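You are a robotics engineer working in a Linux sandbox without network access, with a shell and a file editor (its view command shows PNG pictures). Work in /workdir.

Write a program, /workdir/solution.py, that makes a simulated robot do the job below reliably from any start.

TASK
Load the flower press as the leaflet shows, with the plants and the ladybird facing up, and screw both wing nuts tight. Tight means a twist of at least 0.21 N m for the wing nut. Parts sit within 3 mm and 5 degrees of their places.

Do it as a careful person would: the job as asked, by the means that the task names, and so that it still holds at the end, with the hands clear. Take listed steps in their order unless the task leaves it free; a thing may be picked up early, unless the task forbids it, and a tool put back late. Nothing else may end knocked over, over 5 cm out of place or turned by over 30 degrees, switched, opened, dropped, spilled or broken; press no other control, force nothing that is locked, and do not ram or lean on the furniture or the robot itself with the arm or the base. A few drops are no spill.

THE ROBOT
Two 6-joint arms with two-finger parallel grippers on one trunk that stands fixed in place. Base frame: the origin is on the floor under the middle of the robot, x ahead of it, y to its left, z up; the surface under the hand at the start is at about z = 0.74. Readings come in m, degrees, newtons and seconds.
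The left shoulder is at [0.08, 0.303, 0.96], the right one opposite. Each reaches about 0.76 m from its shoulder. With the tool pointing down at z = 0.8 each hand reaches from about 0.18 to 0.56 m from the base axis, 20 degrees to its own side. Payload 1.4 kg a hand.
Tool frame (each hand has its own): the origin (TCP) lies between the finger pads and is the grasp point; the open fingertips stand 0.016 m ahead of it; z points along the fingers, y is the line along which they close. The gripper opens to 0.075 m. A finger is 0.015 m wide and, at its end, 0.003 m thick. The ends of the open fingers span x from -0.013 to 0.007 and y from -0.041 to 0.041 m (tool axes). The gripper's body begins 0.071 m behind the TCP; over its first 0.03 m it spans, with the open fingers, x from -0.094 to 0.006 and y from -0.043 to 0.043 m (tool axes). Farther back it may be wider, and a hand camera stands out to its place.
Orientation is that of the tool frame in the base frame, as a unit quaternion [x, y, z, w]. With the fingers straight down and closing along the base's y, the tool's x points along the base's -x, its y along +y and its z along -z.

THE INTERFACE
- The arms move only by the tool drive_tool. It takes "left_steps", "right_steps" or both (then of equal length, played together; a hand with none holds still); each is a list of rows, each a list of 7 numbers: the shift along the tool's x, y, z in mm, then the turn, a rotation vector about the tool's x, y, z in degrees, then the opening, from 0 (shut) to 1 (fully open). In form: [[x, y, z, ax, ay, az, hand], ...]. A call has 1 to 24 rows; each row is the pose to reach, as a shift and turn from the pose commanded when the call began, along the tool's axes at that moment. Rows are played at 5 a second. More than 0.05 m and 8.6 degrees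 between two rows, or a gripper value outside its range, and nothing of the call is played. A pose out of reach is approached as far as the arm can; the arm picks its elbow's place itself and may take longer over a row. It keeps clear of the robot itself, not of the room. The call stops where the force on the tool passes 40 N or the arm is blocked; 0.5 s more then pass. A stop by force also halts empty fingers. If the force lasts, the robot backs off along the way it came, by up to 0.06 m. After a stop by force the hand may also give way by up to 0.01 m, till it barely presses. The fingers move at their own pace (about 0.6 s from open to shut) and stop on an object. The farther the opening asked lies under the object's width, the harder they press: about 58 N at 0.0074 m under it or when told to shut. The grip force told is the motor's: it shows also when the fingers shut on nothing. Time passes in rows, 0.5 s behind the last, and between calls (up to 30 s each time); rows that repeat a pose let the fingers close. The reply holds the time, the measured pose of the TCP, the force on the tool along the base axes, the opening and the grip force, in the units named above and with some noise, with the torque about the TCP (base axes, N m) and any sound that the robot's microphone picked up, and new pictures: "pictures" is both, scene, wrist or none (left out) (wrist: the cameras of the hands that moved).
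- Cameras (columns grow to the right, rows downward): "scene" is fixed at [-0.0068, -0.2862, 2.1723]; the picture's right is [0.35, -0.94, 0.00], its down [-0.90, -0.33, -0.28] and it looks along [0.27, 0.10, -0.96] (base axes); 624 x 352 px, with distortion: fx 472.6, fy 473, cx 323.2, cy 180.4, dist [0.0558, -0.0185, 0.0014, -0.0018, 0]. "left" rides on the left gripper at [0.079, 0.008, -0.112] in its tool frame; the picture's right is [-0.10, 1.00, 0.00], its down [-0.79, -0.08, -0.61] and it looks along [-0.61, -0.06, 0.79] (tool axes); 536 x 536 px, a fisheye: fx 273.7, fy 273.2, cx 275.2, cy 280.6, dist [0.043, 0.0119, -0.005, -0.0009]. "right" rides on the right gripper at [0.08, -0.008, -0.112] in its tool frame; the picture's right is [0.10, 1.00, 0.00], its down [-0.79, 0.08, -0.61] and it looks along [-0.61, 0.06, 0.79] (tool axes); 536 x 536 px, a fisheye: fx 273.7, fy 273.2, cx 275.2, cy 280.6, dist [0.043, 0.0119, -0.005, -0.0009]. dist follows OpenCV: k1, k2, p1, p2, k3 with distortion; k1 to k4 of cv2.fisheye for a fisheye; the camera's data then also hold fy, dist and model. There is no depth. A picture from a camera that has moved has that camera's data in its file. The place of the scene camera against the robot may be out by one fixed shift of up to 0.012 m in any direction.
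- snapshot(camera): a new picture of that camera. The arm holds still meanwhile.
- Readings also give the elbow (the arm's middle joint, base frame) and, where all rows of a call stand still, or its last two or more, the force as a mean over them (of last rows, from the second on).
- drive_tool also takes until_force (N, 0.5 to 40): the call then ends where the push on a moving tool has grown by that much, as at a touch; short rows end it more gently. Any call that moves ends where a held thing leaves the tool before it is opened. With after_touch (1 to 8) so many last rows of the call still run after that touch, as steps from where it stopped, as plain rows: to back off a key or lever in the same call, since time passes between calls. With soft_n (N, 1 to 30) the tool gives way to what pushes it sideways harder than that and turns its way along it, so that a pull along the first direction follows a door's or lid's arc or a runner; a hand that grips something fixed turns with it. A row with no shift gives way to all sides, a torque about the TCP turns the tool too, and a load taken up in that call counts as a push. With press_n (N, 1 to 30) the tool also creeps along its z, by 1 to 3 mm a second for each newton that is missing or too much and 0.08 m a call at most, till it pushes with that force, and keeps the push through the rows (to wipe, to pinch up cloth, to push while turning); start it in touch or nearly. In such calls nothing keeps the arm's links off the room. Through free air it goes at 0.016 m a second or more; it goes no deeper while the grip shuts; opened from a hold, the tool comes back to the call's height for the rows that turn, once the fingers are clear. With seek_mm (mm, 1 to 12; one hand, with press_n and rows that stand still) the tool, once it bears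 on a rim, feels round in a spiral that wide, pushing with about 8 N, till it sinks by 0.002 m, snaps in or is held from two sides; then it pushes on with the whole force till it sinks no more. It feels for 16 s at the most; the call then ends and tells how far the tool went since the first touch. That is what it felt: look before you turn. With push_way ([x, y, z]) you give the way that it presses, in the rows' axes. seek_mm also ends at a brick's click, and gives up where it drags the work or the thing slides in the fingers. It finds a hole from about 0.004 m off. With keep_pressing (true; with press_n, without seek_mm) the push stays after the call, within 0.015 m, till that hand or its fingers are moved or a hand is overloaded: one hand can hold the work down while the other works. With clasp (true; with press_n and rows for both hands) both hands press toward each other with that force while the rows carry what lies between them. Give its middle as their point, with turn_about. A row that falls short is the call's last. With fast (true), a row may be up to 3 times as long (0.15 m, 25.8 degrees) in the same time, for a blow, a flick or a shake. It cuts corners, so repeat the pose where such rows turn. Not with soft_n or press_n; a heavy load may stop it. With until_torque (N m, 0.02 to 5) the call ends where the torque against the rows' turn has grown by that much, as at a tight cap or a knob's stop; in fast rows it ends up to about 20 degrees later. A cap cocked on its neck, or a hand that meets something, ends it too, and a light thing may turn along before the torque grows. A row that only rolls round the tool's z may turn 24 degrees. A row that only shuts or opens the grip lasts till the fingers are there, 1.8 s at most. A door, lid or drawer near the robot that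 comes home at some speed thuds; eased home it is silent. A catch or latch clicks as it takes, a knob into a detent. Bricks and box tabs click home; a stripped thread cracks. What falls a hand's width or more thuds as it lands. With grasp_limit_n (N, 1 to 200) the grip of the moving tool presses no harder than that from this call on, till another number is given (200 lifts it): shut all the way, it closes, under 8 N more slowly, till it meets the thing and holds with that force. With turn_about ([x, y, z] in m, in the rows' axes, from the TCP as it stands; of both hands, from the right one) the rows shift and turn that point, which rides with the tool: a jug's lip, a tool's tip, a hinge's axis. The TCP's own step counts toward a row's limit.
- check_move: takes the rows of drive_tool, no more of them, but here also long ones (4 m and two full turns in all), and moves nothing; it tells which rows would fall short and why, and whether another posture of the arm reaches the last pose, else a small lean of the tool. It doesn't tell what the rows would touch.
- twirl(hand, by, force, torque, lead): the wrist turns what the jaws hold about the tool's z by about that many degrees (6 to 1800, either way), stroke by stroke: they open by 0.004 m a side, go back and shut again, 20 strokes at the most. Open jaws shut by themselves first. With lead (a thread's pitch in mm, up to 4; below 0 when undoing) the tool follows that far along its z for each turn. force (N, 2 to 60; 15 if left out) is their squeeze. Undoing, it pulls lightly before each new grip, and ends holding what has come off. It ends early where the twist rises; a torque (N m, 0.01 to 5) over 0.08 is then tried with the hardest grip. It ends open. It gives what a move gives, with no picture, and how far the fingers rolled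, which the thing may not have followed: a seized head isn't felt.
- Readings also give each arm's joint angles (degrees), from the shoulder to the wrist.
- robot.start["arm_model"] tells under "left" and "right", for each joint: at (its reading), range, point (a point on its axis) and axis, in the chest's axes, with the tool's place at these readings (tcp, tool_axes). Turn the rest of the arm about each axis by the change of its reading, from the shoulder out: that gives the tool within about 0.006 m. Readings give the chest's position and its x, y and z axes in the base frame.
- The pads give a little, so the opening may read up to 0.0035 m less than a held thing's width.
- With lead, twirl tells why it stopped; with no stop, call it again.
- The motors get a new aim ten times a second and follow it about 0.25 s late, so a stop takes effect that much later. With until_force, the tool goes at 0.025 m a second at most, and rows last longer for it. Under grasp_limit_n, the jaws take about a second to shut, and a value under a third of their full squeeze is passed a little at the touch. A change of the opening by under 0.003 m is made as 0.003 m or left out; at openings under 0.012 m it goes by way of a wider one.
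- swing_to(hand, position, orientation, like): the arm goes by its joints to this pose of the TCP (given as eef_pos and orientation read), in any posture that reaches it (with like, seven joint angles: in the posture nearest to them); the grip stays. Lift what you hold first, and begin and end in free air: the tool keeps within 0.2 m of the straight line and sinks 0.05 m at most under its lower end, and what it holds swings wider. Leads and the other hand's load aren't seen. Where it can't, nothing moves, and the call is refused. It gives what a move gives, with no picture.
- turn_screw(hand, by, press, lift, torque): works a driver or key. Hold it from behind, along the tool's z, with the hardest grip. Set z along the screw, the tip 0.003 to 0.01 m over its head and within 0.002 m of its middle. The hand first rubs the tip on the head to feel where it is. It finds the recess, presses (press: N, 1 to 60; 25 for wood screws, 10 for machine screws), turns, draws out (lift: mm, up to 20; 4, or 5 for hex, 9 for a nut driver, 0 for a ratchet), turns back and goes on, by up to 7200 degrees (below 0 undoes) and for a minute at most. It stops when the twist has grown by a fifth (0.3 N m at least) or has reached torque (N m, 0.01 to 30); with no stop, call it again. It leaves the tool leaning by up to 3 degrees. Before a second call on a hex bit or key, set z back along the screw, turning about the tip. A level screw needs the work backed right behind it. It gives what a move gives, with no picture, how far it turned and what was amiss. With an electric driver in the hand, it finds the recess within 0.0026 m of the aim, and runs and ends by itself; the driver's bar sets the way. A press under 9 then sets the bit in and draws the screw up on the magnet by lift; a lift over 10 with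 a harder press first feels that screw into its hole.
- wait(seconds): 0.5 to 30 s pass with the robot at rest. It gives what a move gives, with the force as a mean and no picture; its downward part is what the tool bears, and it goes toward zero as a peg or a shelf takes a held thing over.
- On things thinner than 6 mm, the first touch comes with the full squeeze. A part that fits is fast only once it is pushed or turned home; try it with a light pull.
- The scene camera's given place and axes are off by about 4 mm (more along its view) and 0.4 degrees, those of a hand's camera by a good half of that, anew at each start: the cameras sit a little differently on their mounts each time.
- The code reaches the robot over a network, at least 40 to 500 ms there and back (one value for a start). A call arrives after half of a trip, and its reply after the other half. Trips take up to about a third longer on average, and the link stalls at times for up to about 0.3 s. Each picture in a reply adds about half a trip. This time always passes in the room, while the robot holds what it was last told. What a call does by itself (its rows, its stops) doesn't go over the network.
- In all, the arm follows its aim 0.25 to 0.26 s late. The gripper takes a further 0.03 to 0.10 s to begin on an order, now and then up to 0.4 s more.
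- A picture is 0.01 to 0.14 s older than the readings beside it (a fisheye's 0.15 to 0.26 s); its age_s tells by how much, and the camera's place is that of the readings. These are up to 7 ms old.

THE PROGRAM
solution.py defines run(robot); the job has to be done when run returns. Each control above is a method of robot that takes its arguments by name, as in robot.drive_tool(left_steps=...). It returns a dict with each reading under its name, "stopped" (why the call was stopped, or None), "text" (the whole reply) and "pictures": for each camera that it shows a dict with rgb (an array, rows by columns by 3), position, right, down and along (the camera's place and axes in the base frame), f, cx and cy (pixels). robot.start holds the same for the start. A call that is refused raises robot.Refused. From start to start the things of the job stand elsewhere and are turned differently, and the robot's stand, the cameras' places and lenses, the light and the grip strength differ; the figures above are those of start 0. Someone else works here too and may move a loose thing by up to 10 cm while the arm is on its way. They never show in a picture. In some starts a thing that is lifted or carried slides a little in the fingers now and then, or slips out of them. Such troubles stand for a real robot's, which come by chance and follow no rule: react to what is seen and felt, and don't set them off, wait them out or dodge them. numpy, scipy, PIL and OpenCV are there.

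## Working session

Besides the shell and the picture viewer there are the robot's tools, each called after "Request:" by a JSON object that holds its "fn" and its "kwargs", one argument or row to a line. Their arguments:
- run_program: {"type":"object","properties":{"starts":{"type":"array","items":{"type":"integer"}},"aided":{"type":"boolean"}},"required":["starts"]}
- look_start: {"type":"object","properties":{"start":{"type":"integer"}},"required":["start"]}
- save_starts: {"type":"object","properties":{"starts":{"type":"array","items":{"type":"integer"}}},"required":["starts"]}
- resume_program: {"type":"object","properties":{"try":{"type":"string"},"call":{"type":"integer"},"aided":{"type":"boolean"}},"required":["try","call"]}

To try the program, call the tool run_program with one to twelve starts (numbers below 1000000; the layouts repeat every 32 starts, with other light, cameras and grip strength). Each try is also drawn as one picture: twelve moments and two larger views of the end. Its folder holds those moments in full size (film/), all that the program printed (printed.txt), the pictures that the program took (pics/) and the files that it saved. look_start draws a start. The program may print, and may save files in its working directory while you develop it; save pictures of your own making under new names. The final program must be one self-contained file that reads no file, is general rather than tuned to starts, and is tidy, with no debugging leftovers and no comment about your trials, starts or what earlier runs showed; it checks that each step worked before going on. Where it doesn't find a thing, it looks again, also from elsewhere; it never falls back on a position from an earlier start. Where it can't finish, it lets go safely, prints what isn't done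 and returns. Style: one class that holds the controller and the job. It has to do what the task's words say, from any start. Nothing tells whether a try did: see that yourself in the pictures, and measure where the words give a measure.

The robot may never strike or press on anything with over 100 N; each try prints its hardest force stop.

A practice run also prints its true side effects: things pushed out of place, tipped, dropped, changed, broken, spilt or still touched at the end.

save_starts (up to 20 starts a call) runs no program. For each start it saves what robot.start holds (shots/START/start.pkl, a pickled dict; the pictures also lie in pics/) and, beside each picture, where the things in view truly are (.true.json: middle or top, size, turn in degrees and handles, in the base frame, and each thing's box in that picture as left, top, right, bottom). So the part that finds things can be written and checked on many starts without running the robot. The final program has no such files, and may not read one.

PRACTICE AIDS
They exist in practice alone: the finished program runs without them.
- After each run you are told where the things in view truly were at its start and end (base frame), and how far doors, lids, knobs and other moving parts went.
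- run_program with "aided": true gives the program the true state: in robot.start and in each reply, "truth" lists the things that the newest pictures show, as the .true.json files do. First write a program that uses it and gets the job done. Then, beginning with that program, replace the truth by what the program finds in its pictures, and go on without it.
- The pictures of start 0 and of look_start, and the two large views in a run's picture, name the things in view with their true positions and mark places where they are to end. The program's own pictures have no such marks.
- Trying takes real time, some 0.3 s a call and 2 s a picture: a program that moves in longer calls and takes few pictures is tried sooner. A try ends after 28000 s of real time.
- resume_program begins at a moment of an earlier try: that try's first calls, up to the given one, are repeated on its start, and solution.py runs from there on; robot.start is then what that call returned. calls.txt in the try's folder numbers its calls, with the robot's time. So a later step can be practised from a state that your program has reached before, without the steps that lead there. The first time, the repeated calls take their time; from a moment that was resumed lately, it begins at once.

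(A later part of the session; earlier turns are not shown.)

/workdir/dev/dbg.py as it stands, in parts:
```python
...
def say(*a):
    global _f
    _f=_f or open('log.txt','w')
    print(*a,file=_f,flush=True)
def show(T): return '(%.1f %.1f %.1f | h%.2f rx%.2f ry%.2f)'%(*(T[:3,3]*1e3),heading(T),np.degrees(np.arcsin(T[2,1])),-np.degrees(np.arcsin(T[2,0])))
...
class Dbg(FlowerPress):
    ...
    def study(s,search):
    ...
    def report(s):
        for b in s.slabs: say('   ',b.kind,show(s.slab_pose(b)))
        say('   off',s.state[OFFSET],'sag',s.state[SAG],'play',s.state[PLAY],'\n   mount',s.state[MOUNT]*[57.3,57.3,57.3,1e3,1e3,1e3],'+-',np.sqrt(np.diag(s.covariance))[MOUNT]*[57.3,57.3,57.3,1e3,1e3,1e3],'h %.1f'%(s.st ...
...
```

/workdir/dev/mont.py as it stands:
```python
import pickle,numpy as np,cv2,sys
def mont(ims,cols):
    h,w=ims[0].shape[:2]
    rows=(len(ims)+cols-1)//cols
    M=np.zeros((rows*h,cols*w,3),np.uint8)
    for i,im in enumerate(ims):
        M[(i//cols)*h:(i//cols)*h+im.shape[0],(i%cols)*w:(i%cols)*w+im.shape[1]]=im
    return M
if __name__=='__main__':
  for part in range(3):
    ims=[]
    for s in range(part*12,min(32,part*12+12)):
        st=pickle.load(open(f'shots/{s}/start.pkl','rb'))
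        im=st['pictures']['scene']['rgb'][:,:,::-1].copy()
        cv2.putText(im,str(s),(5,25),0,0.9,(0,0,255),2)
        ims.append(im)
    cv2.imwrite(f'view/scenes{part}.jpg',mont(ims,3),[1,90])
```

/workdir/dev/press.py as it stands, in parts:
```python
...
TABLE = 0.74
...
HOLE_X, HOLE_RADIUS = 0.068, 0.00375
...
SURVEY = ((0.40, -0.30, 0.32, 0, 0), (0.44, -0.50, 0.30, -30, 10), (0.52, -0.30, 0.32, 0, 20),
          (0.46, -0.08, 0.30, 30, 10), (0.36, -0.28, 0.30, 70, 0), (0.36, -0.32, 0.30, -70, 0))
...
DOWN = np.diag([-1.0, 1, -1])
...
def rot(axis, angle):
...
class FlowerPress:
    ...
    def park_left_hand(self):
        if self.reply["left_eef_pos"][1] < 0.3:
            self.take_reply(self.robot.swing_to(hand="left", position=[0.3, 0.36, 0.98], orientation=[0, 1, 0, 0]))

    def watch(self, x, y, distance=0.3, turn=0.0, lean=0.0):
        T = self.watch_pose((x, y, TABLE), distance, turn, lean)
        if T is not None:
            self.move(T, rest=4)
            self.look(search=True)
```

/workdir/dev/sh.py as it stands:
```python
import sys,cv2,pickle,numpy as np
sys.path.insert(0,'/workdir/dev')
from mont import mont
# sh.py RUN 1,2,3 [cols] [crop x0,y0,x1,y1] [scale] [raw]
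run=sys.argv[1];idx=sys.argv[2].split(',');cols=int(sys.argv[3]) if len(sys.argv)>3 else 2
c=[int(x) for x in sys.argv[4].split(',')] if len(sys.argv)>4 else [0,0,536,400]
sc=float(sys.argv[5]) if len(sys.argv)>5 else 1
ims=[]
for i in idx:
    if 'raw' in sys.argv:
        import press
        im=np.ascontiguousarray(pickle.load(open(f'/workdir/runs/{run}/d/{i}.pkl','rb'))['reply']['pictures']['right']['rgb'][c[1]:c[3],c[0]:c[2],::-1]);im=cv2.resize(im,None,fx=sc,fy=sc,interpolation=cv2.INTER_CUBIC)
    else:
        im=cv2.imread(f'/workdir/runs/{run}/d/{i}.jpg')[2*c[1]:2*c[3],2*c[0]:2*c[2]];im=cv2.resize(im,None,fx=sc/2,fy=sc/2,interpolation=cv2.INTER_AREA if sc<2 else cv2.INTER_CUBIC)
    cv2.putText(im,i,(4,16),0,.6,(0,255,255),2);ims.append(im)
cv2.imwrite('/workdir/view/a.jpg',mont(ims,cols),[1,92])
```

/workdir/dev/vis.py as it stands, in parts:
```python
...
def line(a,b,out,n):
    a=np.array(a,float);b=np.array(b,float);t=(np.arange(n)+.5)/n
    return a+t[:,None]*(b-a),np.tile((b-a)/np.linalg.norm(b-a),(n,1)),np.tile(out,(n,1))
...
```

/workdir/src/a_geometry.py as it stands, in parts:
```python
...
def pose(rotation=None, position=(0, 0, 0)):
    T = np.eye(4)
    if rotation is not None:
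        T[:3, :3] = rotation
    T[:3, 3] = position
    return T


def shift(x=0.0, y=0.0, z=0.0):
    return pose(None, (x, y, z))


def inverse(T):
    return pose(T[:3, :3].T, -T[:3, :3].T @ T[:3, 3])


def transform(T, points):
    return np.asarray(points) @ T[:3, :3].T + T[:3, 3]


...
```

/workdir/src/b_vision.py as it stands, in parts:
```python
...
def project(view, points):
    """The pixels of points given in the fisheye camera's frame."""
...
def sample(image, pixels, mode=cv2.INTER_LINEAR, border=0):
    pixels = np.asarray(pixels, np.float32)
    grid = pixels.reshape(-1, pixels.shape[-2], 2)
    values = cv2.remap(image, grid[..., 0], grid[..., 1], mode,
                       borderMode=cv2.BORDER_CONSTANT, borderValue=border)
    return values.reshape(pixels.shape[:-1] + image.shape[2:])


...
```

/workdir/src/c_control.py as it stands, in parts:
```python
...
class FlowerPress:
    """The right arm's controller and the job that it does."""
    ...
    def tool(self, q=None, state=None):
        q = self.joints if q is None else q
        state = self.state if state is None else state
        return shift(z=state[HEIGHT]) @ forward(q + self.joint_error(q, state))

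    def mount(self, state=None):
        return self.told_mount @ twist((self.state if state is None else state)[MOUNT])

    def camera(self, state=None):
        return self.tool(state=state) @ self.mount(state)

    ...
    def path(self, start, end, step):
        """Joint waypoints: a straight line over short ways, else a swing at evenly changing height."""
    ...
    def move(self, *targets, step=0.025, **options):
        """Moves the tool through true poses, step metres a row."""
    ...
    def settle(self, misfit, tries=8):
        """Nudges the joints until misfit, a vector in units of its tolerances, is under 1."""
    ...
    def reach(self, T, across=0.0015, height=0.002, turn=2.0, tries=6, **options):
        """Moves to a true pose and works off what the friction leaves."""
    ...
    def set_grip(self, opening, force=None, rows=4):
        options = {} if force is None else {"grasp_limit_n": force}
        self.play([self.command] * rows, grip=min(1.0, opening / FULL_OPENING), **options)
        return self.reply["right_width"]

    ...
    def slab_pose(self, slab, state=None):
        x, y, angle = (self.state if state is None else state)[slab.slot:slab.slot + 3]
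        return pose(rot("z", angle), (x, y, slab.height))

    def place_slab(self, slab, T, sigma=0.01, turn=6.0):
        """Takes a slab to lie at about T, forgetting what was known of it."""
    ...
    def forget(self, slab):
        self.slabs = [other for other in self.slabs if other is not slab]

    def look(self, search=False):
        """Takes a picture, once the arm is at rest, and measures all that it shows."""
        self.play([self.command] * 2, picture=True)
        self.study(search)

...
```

Request:
{"fn": "run_program", "kwargs": {
  "starts": [0]
}}

```text
start 0: the program crashed; ended at 178 s after 71 calls; force stops 0; side effects: none; picture: runs/013_start0/film.png
truly, at the start (base frame, m): flower press base middle [0.423, -0.284, 0.762], turned 166.0 degrees; daisy blotter middle [0.424, -0.038, 0.753], turned -100.0 degrees; corrugated card middle [0.411, -0.466, 0.754], turned -79.0 degrees; fern blotter middle [0.5, -0.449, 0.753], turned -79.0 degrees; corrugated card middle [0.335, -0.022, 0.754], turned -100.0 degrees; ladybird board middle [0.512, -0.054, 0.756], turned -100.0 degrees; wing nut middle [0.588, -0.135, 0.747], turned -91.0 degrees; wing nut middle [0.302, -0.557, 0.747], turned -14.0 degrees; stubby screwdriver middle [0.283, 0.271, 0.792], turned 86.0 degrees; cross screw middle [0.283, 0.33, 0.752], turned 110.0 degrees; cross screw middle [0.283, 0.37, 0.752], turned 90.0 degrees; fittings stand middle [0.283, 0.379, 0.758], turned -90.0 degrees; name plate middle [0.283, 0.475, 0.762], turned -90.0 degrees; dinosaur stand middle [0.414, 0.42, 0.748], turned -90.0 degrees; orange rib middle [0.428, 0.185, 0.793], turned 0.0 degrees; tail spike piece middle [0.382, 0.185, 0.768], turned 0.0 degrees
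truly, at the end (base frame, m): flower press base middle [0.423, -0.284, 0.762], turned 166.0 degrees; daisy blotter middle [0.425, -0.037, 0.753], turned -100.0 degrees; corrugated card middle [0.411, -0.466, 0.754], turned -79.0 degrees; fern blotter middle [0.501, -0.449, 0.753], turned -79.0 degrees; corrugated card middle [0.335, -0.021, 0.754], turned -100.0 degrees; ladybird board middle [0.512, -0.054, 0.756], turned -100.0 degrees; wing nut middle [0.588, -0.135, 0.747], turned -91.0 degrees; wing nut middle [0.302, -0.557, 0.747], turned -14.0 degrees; drying rest middle [0.455, -0.458, 0.746], turned -79.0 degrees; stubby screwdriver middle [0.283, 0.271, 0.792], turned 86.0 degrees; cross screw middle [0.283, 0.33, 0.752], turned 110.0 degrees; cross screw middle [0.283, 0.37, 0.752], turned 90.0 degrees; fittings stand middle [0.283, 0.379, 0.758], turned -90.0 degrees; name plate middle [0.283, 0.475, 0.762], turned -90.0 degrees; dinosaur stand middle [0.414, 0.42, 0.748], turned -90.0 degrees; orange rib middle [0.428, 0.185, 0.793], turned 0.0 degrees
Traceback (most recent call last):
  File "solution.py", line 13, in run
    p.move(grasp(.05),grip=.066/.075,rest=4);p.look()
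    ~~~~~~^^^^^^^^^^^^^^^^^^^^^^^^^^^^^^^^^^
  File "/workdir/dev/press.py", line 563, in move
    raise RuntimeError("a place is out of the hand's reach")
RuntimeError: a place is out of the hand's reach
```

```bash
cd /workdir; cut -c1-170 runs/013_start0/log.txt | grep -v "^  call [0-9] \|^  call 1[0-3] " | head -75
```

```text
PIC 1 call 2 base:True(0.94,2) ladybird:True(1.00,12) card:True(0.96,14) daisy:True(1.00,19)
PIC 2 call 4 base:True(0.91,4) ladybird:None card:None daisy:None fern:True(1.00,1) card:True(0.96,1)
PIC 3 call 6 base:True(0.97,2) ladybird:True(0.97,1) card:None daisy:True(0.97,2) fern:True(0.99,1) card:True(1.00,1)
PIC 4 call 8 base:None ladybird:True(0.99,2) card:True(1.00,1) daisy:True(0.99,1) fern:None card:None
PIC 5 call 10 base:True(0.87,4) ladybird:None card:True(0.96,1) daisy:True(1.00,1) fern:True(1.00,0) card:True(0.97,1)
PIC 6 call 13 base:True(0.90,2) ladybird:None card:None daisy:None fern:True(1.00,1) card:True(0.95,0)
    base (432.4 -284.7 740.0 | h165.58 rx0.00 ry-0.00)
    ladybird (521.2 -55.1 752.0 | h79.71 rx0.00 ry-0.00)
    card (344.6 -22.5 752.0 | h79.83 rx0.00 ry-0.00)
    daisy (433.2 -38.8 752.0 | h79.78 rx0.00 ry-0.00)
    fern (508.5 -450.1 752.0 | h101.02 rx0.00 ry-0.00)
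    card (420.3 -467.2 752.0 | h100.95 rx0.00 ry-0.00)
   off [-0.45 -0.30  0.43 -2.86 -1.45 -3.04] sag [ 0.00  0.11  0.08  0.35  0.49  0.00] play [-0.14 -0.03 -0.02 -0.04 -0.14 -0.03] 
   mount [-0.08 -0.13 -0.05 -0.79  0.88  0.01] +- [ 0.11  0.20  0.24  0.79  0.98  1.17] h -0.2 lag [-0.41 -1.35 -0.90 -0.52 -0.66 -0.47] [ 0.25  1.09  0.79  0.54  0.73  0
SHEET card (344.6 -22.5 752.0 | h79.83 rx0.00 ry-0.00) 12
  call 14 t 42.9 tool (344.5 -20.1 815.2 | h79.63 rx0.07 ry-0.65) w 0.0659 0.1 F [-3.9, -3.8, 1.2] -0.04  
  call 15 t 43.9 tool (344.6 -20.1 815.2 | h79.68 rx0.07 ry-0.65) w 0.0659 0.0 F [-3.0, -3.7, 1.4] -0.05  
  call 16 t 45.1 tool (344.6 -20.1 815.2 | h79.68 rx0.07 ry-0.65) w 0.0659 0.1 F [-3.6, -3.5, 0.2] -0.01  
PIC 7 call 16 base:None ladybird:True(0.97,3) card:True(1.00,2) daisy:True(0.98,2) fern:None card:None
  call 17 t 47.6 tool (343.3 -23.2 784.2 | h80.05 rx0.25 ry-0.24) w 0.0659 0.1 F [-0.4, 0.1, 1.1] -0.04  
  call 18 t 48.9 tool (343.3 -23.2 784.2 | h80.05 rx0.25 ry-0.24) w 0.0659 0.1 F [0.7, 0.3, 2.7] -0.06  
PIC 8 call 18 base:None ladybird:True(0.96,2) card:True(0.99,2) daisy:True(1.00,1) fern:None card:None
  call 19 t 51.6 tool (343.7 -24.0 763.9 | h79.86 rx0.09 ry0.11) w 0.0659 0.0 F [0.0, -0.8, 2.0] 0.06  
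  call 20 t 55.0 tool (344.0 -23.7 763.6 | h79.82 rx0.04 ry0.07) w 0.0535 14.5 F [0.5, 0.8, 2.4] 0.06  
  call 21 t 58.4 tool (344.2 -23.5 793.0 | h79.93 rx0.09 ry0.10) w 0.0537 10.2 F [0.3, -0.2, -2.5] 0.0  
  call 22 t 59.7 tool (344.2 -23.5 793.0 | h79.93 rx0.09 ry0.10) w 0.0537 9.9 F [0.1, 0.0, -1.1] 0.02  
PIC 9 call 22 base:None ladybird:True(0.96,2) daisy:True(1.00,1) fern:None card:None card:True(1.00,-1)
held (-1.5 0.2 11.0 | h0.18 rx0.32 ry-0.40)
  call 23 t 62.7 tool (343.6 -23.8 765.0 | h79.84 rx0.05 ry0.09) w 0.0537 10.6 F [0.7, 0.9, 1.4] 0.02  
  call 24 t 64.5 tool (343.3 -24.2 763.9 | h79.83 rx0.15 ry0.23) w 0.0656 0.1 F [-0.9, -0.8, 2.0] 0.06  
  call 25 t 67.2 tool (344.1 -24.1 822.9 | h79.87 rx0.13 ry0.26) w 0.0656 0.0 F [-0.4, 0.2, -1.4] 0.0  
SHEET card (419.6 -467.3 752.0 | h100.90 rx0.00 ry-0.00) 58
  call 26 t 72.8 tool (445.2 -313.6 815.4 | h-25.81 rx-0.42 ry0.29) w 0.0656 0.0 F [3.9, -0.8, -0.9] 0.0  
  call 27 t 77.0 tool (418.8 -468.6 813.7 | h-79.24 rx-0.30 ry-0.11) w 0.0656 0.1 F [3.5, -1.5, -0.9] 0.03  
  call 28 t 78.3 tool (418.8 -468.5 813.7 | h-79.24 rx-0.30 ry-0.11) w 0.0656 0.0 F [3.7, -1.3, -1.6] 0.05  
PIC 10 call 28 base:None ladybird:None daisy:None fern:True(0.98,1) card:True(0.99,1)
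  call 29 t 80.8 tool (419.1 -468.8 784.0 | h-79.17 rx-0.07 ry-0.19) w 0.0656 0.2 F [-0.2, -0.4, 0.6] 0.04  
  call 30 t 82.5 tool (419.5 -468.5 784.2 | h-79.19 rx-0.08 ry-0.20) w 0.0656 0.0 F [-1.3, 0.1, -0.3] 0.05  
  call 31 t 83.7 tool (419.5 -468.5 784.2 | h-79.19 rx-0.08 ry-0.20) w 0.0656 0.1 F [-2.6, 1.0, 0.0] 0.04  
PIC 11 call 31 base:None ladybird:None daisy:None fern:True(1.00,2) card:True(0.99,2)
  call 32 t 86.5 tool (417.7 -467.0 763.1 | h-79.14 rx-0.45 ry0.31) w 0.0656 0.0 F [-0.4, 0.3, 1.7] 0.01  
  call 33 t 88.1 tool (419.8 -467.1 763.3 | h-79.15 rx0.11 ry0.29) w 0.0656 0.0 F [-0.2, 0.4, 0.6] 0.02  
  call 34 t 90.8 tool (419.7 -467.2 763.3 | h-79.16 rx0.12 ry0.30) w 0.0532 58.4 F [-0.9, 0.7, 1.4] 0.03  
  call 35 t 93.6 tool (418.3 -466.6 791.0 | h-79.20 rx-0.17 ry0.48) w 0.0532 57.6 F [-0.4, 0.8, -2.3] 0.01  
  call 36 t 94.8 tool (418.3 -466.6 791.0 | h-79.20 rx-0.17 ry0.48) w 0.0532 58.1 F [0.3, -0.8, -1.3] 0.04  
PIC 12 call 36 base:None ladybird:None daisy:None fern:True(0.98,2) card:True(0.97,-1)
held (-0.3 0.3 11.3 | h179.90 rx-0.23 ry0.69)
  call 37 t 97.8 tool (419.3 -467.6 764.9 | h-79.23 rx0.10 ry0.33) w 0.0532 58.3 F [-0.4, 0.8, 1.6] -0.01  
  call 38 t 99.6 tool (419.3 -467.6 764.8 | h-79.21 rx0.05 ry0.35) w 0.0662 0.0 F [-0.6, -0.1, 1.5] 0.0  
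  call 39 t 102.2 tool (420.3 -468.0 823.8 | h-79.31 rx0.09 ry0.31) w 0.0662 0.1 F [-0.1, -0.4, -1.9] -0.03  
SHEET daisy (433.1 -38.8 752.0 | h79.77 rx0.00 ry-0.00) 6
  call 40 t 107.9 tool (472.6 -207.2 818.0 | h20.56 rx0.17 ry-0.08) w 0.0662 0.0 F [-4.6, -1.4, 1.1] -0.03  
  call 41 t 112.4 tool (433.9 -39.5 815.2 | h79.70 rx-0.04 ry-0.01) w 0.0662 0.0 F [-6.5, -4.5, 0.2] -0.04  
  call 42 t 113.6 tool (433.9 -39.5 815.2 | h79.70 rx-0.04 ry-0.01) w 0.0662 0.1 F [-4.7, -5.3, -0.2] -0.06  
PIC 13 call 42 base:None ladybird:True(0.99,4) daisy:True(1.00,2) fern:None
  call 43 t 116.1 tool (434.8 -39.1 785.4 | h79.60 rx-0.16 ry-0.15) w 0.0662 0.0 F [0.7, 0.0, 2.2] -0.02  
  call 44 t 117.8 tool (433.5 -40.5 782.2 | h79.59 rx-0.10 ry-0.00) w 0.0662 0.1 F [4.3, 2.2, -0.3] -0.02  
  call 45 t 119.4 tool (432.1 -40.0 782.5 | h79.81 rx0.05 ry0.24) w 0.0662 0.0 F [-2.4, -2.8, -0.8] 0.01  
  call 46 t 121.0 tool (433.2 -39.3 783.0 | h79.75 rx-0.08 ry0.03) w 0.0662 0.0 F [-0.9, -1.4, -0.9] -0.03  
  call 47 t 122.3 tool (433.2 -39.3 783.0 | h79.75 rx-0.08 ry0.03) w 0.0662 0.1 F [-2.0, -2.0, -0.8] 0.02  
PIC 14 call 47 base:None ladybird:True(0.97,3) daisy:True(0.99,2) fern:None
  call 48 t 124.8 tool (434.0 -38.3 765.7 | h79.79 rx-0.21 ry-0.09) w 0.0662 0.0 F [0.2, 0.6, 2.3] -0.01  
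  call 49 t 126.5 tool (433.5 -38.7 764.1 | h79.74 rx-0.23 ry-0.09) w 0.0662 0.1 F [1.1, 1.7, 0.4] 0.06  
  call 50 t 129.9 tool (433.4 -38.7 764.1 | h79.69 rx-0.24 ry-0.09) w 0.0537 7.3 F [1.9, 1.0, 0.5] 0.01  
  call 51 t 132.8 tool (432.5 -39.6 790.3 | h79.75 rx-0.06 ry0.17) w 0.0537 7.0 F [1.1, 0.9, -2.4] 0.03  
  call 52 t 134.0 tool (432.5 -39.5 790.3 | h79.75 rx-0.06 ry0.17) w 0.0537 7.0 F [1.3, 1.0, -1.6] 0.01  
PIC 15 call 52 base:None ladybird:True(0.99,1) fern:None daisy:True(0.99,-1)
held (-0.6 0.6 11.8 | h0.02 rx-0.16 ry-0.15)
  call 53 t 136.9 tool (434.2 -38.4 766.2 | h79.59 rx-0.53 ry-0.44) w 0.0537 7.1 F [0.1, -0.2, 2.5] 0.0  
  call 54 t 138.8 tool (433.7 -38.3 766.0 | h79.69 rx-0.50 ry-0.37) w 0.0656 0.0 F [0.9, 0.4, 2.3] -0.03  
  call 55 t 141.4 tool (432.3 -39.7 822.5 | h79.74 rx-0.08 ry0.04) w 0.0656 0.1 F [0.1, 0.2, -1.2] 0.01  
SHEET fern (509.0 -449.8 752.0 | h101.03 rx0.00 ry-0.00) 25
  call 56 t 147.1 tool (508.5 -453.2 814.9 | h-79.14 rx0.15 ry-0.00) w 0.0656 0.1 F [-5.8, 2.1, 0.4] 0.02  
  call 57 t 148.2 tool (508.5 -453.2 815.0 | h-79.20 rx0.17 ry0.03) w 0.0656 0.0 F [-4.7, 2.5, 0.6] 0.05  
  call 58 t 149.5 tool (508.5 -453.2 815.0 | h-79.20 rx0.17 ry0.03) w 0.0656 0.1 F [-5.7, 3.3, -0.3] 0.03  
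```

```bash
cd /workdir; cat > solution.py <<'E'
import sys;sys.path.insert(0,'/workdir/dev')
from dbg import *
def run(robot):
    p=Dbg(robot);p.verbose=False
    p.park_left_hand()
    for v in SURVEY: p.watch(*v)
    b=[b for b in p.slabs if b.kind=='daisy'][0]
    def grasp(dz):
        S=p.slab_pose(b)
        return max([S@pose(rot('z',a)@DOWN,(0,0,.012+dz)) for a in (0,180)],key=p.margin)
    p.move(grasp(.05),grip=.066/.075,rest=4);p.look()
    p.reach(grasp(0),step=.005)
    p.set_grip(0,10,8)
    b.in_camera=inverse(p.camera())@p.slab_pose(b);p.held=b;p.forget(b);T=p.tool()
    p.move(shift(z=.06)@T,step=.008);p.look()
    def over(dx,dy,z):
        B=p.slab_pose(p.base)
        return max([B@pose(rot('z',a))@shift(dx,dy,z)@inverse(p.mount()@b.in_camera) for a in (0,180)],key=p.margin)
    def err(tool,dx,dy,z):
        G=over(dx,dy,z)@p.mount()@b.in_camera;S=tool@p.mount()@b.in_camera
        H=[(-HOLE_X,0,0),(HOLE_X,0,0)]
        return (transform(S,H)-transform(G,H))@G[:3,:3]*1e3
    def align(dx,dy,z):
        ok=p.settle(lambda tool:np.r_[(err(tool,dx,dy,z)/[.6,.6,2.5]).ravel(),(tool@p.mount()@b.in_camera)[2,1]/.04],10)
        say('align',ok,p.calls,err(p.tool(),0,0,.045).ravel())
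    for dx,dy in ((0,0),(0,.001),(0,-.002),(.002,0),(0,.003)):
        say('TRY',dx,dy)
        p.move(over(0,.045,.07),rest=4);p.look()
        p.move(over(dx,dy,.06),over(dx,dy,.049),step=.006);align(dx,dy,.049);p.look()
        say(' base',show(p.slab_pose(p.base)),'held',show(p.mount()@b.in_camera@pose(DOWN)))
        align(dx,dy,.049)
        for z in (.046,.043,.040,.037):
            p.move(over(dx,dy,z),step=.001,learn=False)
            say('  z',z,err(p.tool(),0,0,.045).ravel(),p.reply['right_mean force'])
        p.look();say('held',show(p.mount()@b.in_camera@pose(DOWN)))
        p.move(over(dx,dy,.06),step=.003)
        p.place_slab(p.base,p.slab_pose(p.base),.003,2)
    p.report()
E
```

```text
(no output)
```

Request:
{"fn": "run_program", "kwargs": {
  "starts": [0]
}}

```text
start 0: the program ran to its end; ended at 261 s after 124 calls; force stops 0; side effects: press daisies is still touched; picture: runs/014_start0/film.png
truly, at the start (base frame, m): flower press base middle [0.423, -0.284, 0.762], turned 166.0 degrees; daisy blotter middle [0.424, -0.038, 0.753], turned -100.0 degrees; corrugated card middle [0.411, -0.466, 0.754], turned -79.0 degrees; fern blotter middle [0.5, -0.449, 0.753], turned -79.0 degrees; corrugated card middle [0.335, -0.022, 0.754], turned -100.0 degrees; ladybird board middle [0.512, -0.054, 0.756], turned -100.0 degrees; wing nut middle [0.588, -0.135, 0.747], turned -91.0 degrees; wing nut middle [0.302, -0.557, 0.747], turned -14.0 degrees; stubby screwdriver middle [0.283, 0.271, 0.792], turned 86.0 degrees; cross screw middle [0.283, 0.33, 0.752], turned 110.0 degrees; cross screw middle [0.283, 0.37, 0.752], turned 90.0 degrees; fittings stand middle [0.283, 0.379, 0.758], turned -90.0 degrees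; name plate middle [0.283, 0.475, 0.762], turned -90.0 degrees; dinosaur stand middle [0.414, 0.42, 0.748], turned -90.0 degrees; orange rib middle [0.428, 0.185, 0.793], turned 0.0 degrees; tail spike piece middle [0.382, 0.185, 0.768], turned 0.0 degrees
truly, at the end (base frame, m): flower press base middle [0.423, -0.284, 0.762], turned 166.0 degrees; daisy blotter middle [0.423, -0.282, 0.799], turned 166.0 degrees; corrugated card middle [0.411, -0.466, 0.754], turned -79.0 degrees; fern blotter middle [0.5, -0.449, 0.753], turned -79.0 degrees; corrugated card middle [0.335, -0.022, 0.754], turned -100.0 degrees; ladybird board middle [0.512, -0.054, 0.756], turned -100.0 degrees; wing nut middle [0.588, -0.135, 0.747], turned -91.0 degrees; wing nut middle [0.302, -0.557, 0.747], turned -14.0 degrees; stubby screwdriver middle [0.283, 0.271, 0.792], turned 86.0 degrees; drying rest middle [0.455, -0.458, 0.746], turned -79.0 degrees; cross screw middle [0.283, 0.33, 0.752], turned 110.0 degrees; cross screw middle [0.283, 0.37, 0.752], turned 90.0 degrees; fittings stand middle [0.283, 0.379, 0.758], turned -90.0 degrees; name plate middle [0.283, 0.475, 0.762], turned -90.0 degrees; dinosaur stand middle [0.414, 0.42, 0.748], turned -90.0 degrees; drying rest middle [0.424, -0.038, 0.746], turned -100.0 degrees
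```

```bash
cd /workdir; cut -c1-150 runs/014_start0/log.txt | tail -n +8
```

```text
PIC 8 call 20 base:None ladybird:True(0.99,7) card:True(1.00,5) card:None fern:None daisy:True(0.97,-1)
TRY 0 0
PIC 9 call 22 base:True(1.00,1) ladybird:True(0.99,1) card:None card:True(0.98,1) fern:True(0.96,1) daisy:True(0.98,-1)
align True 24 [-0.25 -0.07  2.74 -0.25  0.04  3.22]
PIC 10 call 25 base:None ladybird:True(0.99,1) card:None card:True(0.98,1) fern:True(1.00,0) daisy:True(1.00,-1)
 base (432.4 -285.0 740.0 | h165.40 rx0.00 ry-0.00) held (-1.5 0.3 13.3 | h0.23 rx0.26 ry-0.44)
align False 35 [-0.27 -0.30  2.03 -0.27 -0.29  2.69]
  z 0.046 [ 0.02 -0.04  1.61  0.02 -0.17  1.68] [-4.71, -0.43, 0.94]
  z 0.043 [-1.89 -0.73 -3.63 -1.89 -0.92 -4.65] [-1.95, -0.17, 1.36]
  z 0.04 [-0.38 -0.43 -6.38 -0.38 -0.52 -6.76] [-2.72, -0.26, 1.02]
  z 0.037 [ 0.22 -0.16 -8.62  0.22 -0.25 -8.51] [0.22, -0.39, 1.69]
PIC 11 call 40 base:None ladybird:True(0.98,0) card:None card:True(0.99,1) fern:True(1.00,0) daisy:True(0.97,-1)
held (-1.5 0.2 13.3 | h0.28 rx-0.15 ry-0.42)
TRY 0 0.001
PIC 12 call 43 base:True(0.98,1) ladybird:True(0.99,1) card:None card:True(0.98,1) fern:True(0.98,1) daisy:True(0.99,-1)
align True 45 [ 0.05  1.18  3.44  0.05  0.90  3.45]
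PIC 13 call 46 base:None ladybird:True(0.99,0) card:None card:True(0.99,0) fern:True(1.00,1) daisy:True(1.00,-1)
 base (432.1 -285.3 740.0 | h165.42 rx0.00 ry-0.00) held (-1.5 0.3 13.4 | h0.24 rx0.14 ry-0.46)
align True 46 [ 0.02  1.38  3.30  0.02  1.12  3.43]
  z 0.046 [ 0.45  1.61  0.96  0.45  1.36  1.43] [0.09, 0.47, 1.86]
  z 0.043 [-0.05  1.59 -2.34 -0.05  1.35 -1.74] [-0.06, 0.33, 1.47]
  z 0.04 [ 0.79  1.86 -4.81  0.79  1.77 -4.35] [-3.25, 0.38, 0.77]
  z 0.037 [ 0.35  1.40 -8.63  0.35  1.27 -7.81] [-0.02, 0.63, 1.76]
PIC 14 call 51 base:None ladybird:True(0.99,0) card:None card:True(0.99,0) fern:True(1.00,0) daisy:True(0.97,-1)
held (-1.5 0.3 13.3 | h0.23 rx0.45 ry-0.45)
TRY 0 -0.002
PIC 15 call 54 base:True(0.97,1) ladybird:True(0.98,1) card:None card:True(0.98,1) fern:True(0.98,0) daisy:True(0.97,-1)
align True 62 [ 0.08 -2.11  3.22  0.08 -2.35  2.70]
PIC 16 call 63 base:None ladybird:True(1.00,1) card:None card:True(0.99,1) fern:True(1.00,0) daisy:True(1.00,-1)
 base (432.3 -285.2 740.0 | h165.37 rx0.00 ry-0.00) held (-1.5 0.2 13.4 | h0.23 rx0.17 ry-0.45)
align False 73 [ 0.25 -1.94  2.71  0.25 -1.54  2.45]
  z 0.046 [ 0.74 -1.72  0.82  0.74 -1.44  1.25] [1.35, 0.14, 0.84]
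  z 0.043 [ 0.74 -1.88 -1.02  0.74 -1.61 -0.46] [0.04, 0.28, 2.23]
  z 0.04 [ 0.72 -1.79 -1.25  0.72 -1.50 -0.65] [0.88, 0.35, 4.34]
  z 0.037 [ 0.68 -1.79 -1.36  0.68 -1.50 -0.74] [0.4, 0.7, 5.57]
PIC 17 call 78 base:None ladybird:True(0.97,1) card:None card:True(0.98,0) fern:True(1.00,0) daisy:True(1.00,-1)
held (-1.5 0.3 13.4 | h0.21 rx0.29 ry-0.22)
TRY 0.002 0
PIC 18 call 81 base:True(1.00,0) ladybird:True(0.98,1) card:None card:True(0.98,1) fern:True(0.98,0) daisy:True(0.99,-1)
align True 88 [ 2.05  0.30  3.03  2.05  0.06  2.76]
PIC 19 call 89 base:None ladybird:True(0.98,0) card:None card:True(0.99,1) fern:True(1.00,0) daisy:True(1.00,-1)
 base (432.4 -285.4 740.0 | h165.29 rx0.00 ry-0.00) held (-1.5 0.2 13.4 | h0.23 rx0.11 ry-0.23)
align True 89 [ 2.14  0.00  2.75  2.14 -0.30  2.51]
  z 0.046 [ 1.88 -0.08  0.80  1.88 -0.18  0.88] [0.45, -0.11, 1.14]
  z 0.043 [ 2.70 -0.03 -0.86  2.70 -0.16 -0.46] [0.79, 0.12, 3.32]
  z 0.04 [ 2.81 -0.05 -1.02  2.81 -0.37 -0.63] [0.98, -0.22, 5.41]
  z 0.037 [ 2.77 -0.08 -0.80  2.77 -0.31 -0.38] [-0.35, 0.11, 5.75]
PIC 20 call 94 base:None ladybird:True(0.98,1) card:None card:True(0.99,0) fern:True(1.00,1) daisy:True(1.00,-1)
held (-1.5 0.2 13.4 | h0.23 rx0.19 ry-0.30)
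TRY 0 0.003
PIC 21 call 97 base:True(1.00,1) ladybird:True(0.98,1) card:None card:True(0.99,1) fern:True(0.98,0) daisy:True(0.99,-1)
align True 108 [ 0.00  2.77  3.71  0.00  2.81  3.92]
PIC 22 call 109 base:None ladybird:True(0.99,1) card:None card:True(0.97,0) fern:True(1.00,0) daisy:True(1.00,-1)
 base (432.4 -285.4 740.0 | h165.34 rx0.00 ry-0.00) held (-1.5 0.2 13.4 | h0.26 rx0.11 ry-0.32)
align True 118 [ 0.31  3.04  3.39  0.30  2.94  3.83]
  z 0.046 [ 1.75  3.35  1.01  1.75  3.27  1.92] [-1.97, 0.04, 1.16]
  z 0.043 [ 1.98  3.00 -1.02  1.98  2.87  0.03] [1.67, -0.05, 4.0]
  z 0.04 [ 1.93  3.31 -1.10  1.92  3.12 -0.13] [-0.71, -0.28, 5.91]
  z 0.037 [ 1.96  3.15 -1.21  1.96  3.10 -0.21] [0.98, 0.03, 6.62]
PIC 23 call 123 base:None ladybird:True(1.00,1) card:None card:True(0.96,0) fern:True(1.00,0) daisy:True(1.00,-1)
held (-1.5 0.2 13.4 | h0.23 rx0.16 ry-0.20)
    base (432.4 -285.4 740.0 | h165.34 rx0.00 ry-0.00)
    ladybird (522.5 -55.0 752.0 | h79.60 rx0.00 ry-0.00)
    card (345.2 -22.4 752.0 | h79.59 rx0.00 ry-0.00)
    card (419.9 -467.7 752.0 | h100.78 rx0.00 ry-0.00)
    fern (508.3 -450.9 752.0 | h100.76 rx0.00 ry-0.00)
   off [-0.60 -0.53  0.79 -3.21 -1.50 -3.01] sag [ 0.00  0.12  0.08  0.39  0.60  0.00] play [-0.13 -0.04 -0.02 -0.05 -0.09 -0.05] 
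   mount [-0.05 -0.17 -0.09 -0.65  0.78 -0.26] +- [ 0.09  0.18  0.23  0.72  0.85  1.04] h -0.1 lag [-0.35 -1.70 -0.67 -0.52 -0.66 -0.48] [ 0.11  1.02 
```

```bash
cd /workdir; python dev/sh.py 014_start0 10,11,13,14,16,17,19,22 4 235,60,305,130 4 raw; cp view/a.jpg view/b.jpg; python dev/sh.py 014_start0 9,14 2 0,0,536,400 1.2
```

```text
(no output)
```

View /workdir/view/b.jpg

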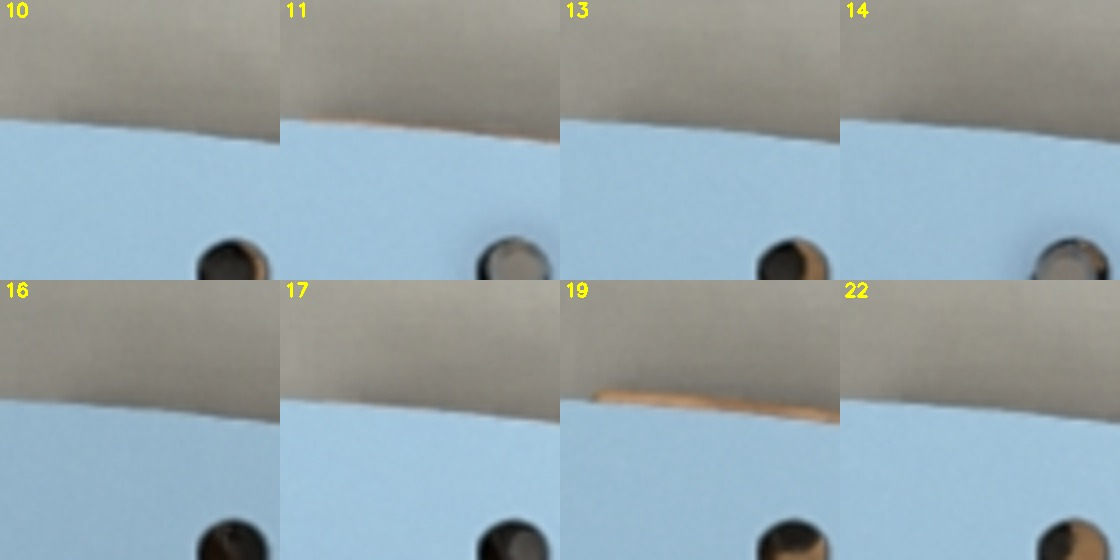

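View /workdir/view/a.jpg

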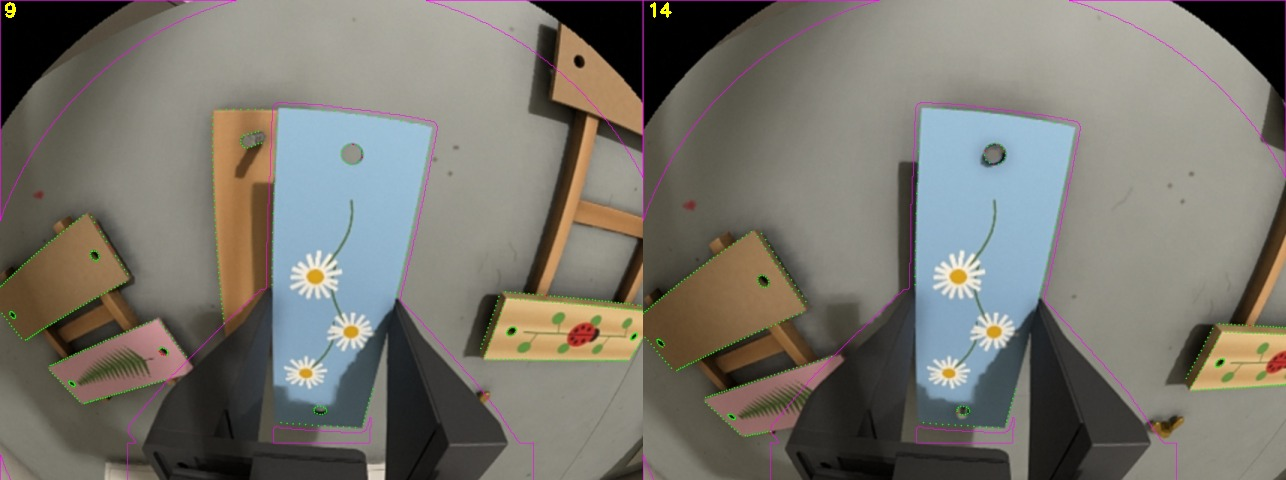

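```bash
cd /workdir; cat >> dev/dbg.py <<'E'
def load(run,i,cls=FlowerPress,study=True,search=False):
    p=cls.__new__(cls);p.__dict__.update(pickle.load(open(f'/workdir/runs/{run}/d/{i}.pkl','rb')))
    if study: FlowerPress.study(p,search)
    return p
def plan(p,T,z,size,pitch):
    xs,ys=(np.arange(-s/2,s/2,pitch) for s in size)
    P=transform(T,np.dstack([*np.meshgrid(xs,-ys),np.full((len(ys),len(xs)),z)]))
    return sample(np.ascontiguousarray(p.reply['pictures']['right']['rgb'][:,:,::-1]),project(p.view,transform(inverse(p.view.camera),P)),cv2.INTER_CUBIC)
E
python - <<'E'
import sys;sys.path.insert(0,'/workdir/dev')
from dbg import *
from mont import mont
ims=[]
p0=load('014_start0',6);d=[b for b in p0.slabs if b.kind=='daisy'][0];T=p0.slab_pose(d);T[2,3]=TABLE
for run,i in (('014_start0',9),('013_start0',15),('013_start0',10)):
    p=load(run,i)
    if i==10:
        c=[p.slab_pose(b) for b in p.slabs if p.slab_pose(b)[1,3]<-.4];T=c[0].copy();T[:3,3]=(c[0][:3,3]+c[1][:3,3])/2;T[2,3]=TABLE
    print(transform(inverse(T),p.view.camera[:3,3]))
    if i==15: continue
    im=plan(p,T,.012,(.2,.3),.0005)
    for x in range(-100,100,10): cv2.line(im,(200+2*x,0),(200+2*x,6+6*(x%50==0)),(0,255,255))
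    for y in range(-150,150,10): cv2.line(im,(0,300+2*y),(6+6*(y%50==0),300+2*y),(0,255,255))
    ims.append(im)
cv2.imwrite('view/a.jpg',mont(ims,2))
L=pickle.load(open([f for f in __import__('glob').glob('runs/005*/log.pkl')][0],'rb'))
print([(i,l['tag']) for i,l in enumerate([l for l in L if l['r'].get('pictures')])])
E
```

```text
[-0.20  0.03  0.20]
[-0.08 -0.01  0.16]
[ 0.08  0.05  0.19]
[(0, ''), (1, ''), (2, ''), (3, ''), (4, ''), (5, ''), (6, ''), (7, ''), (8, ''), (9, ''), (10, ''), (11, ''), (12, ''), (13, ''), (14, ''), (15, '')]
```

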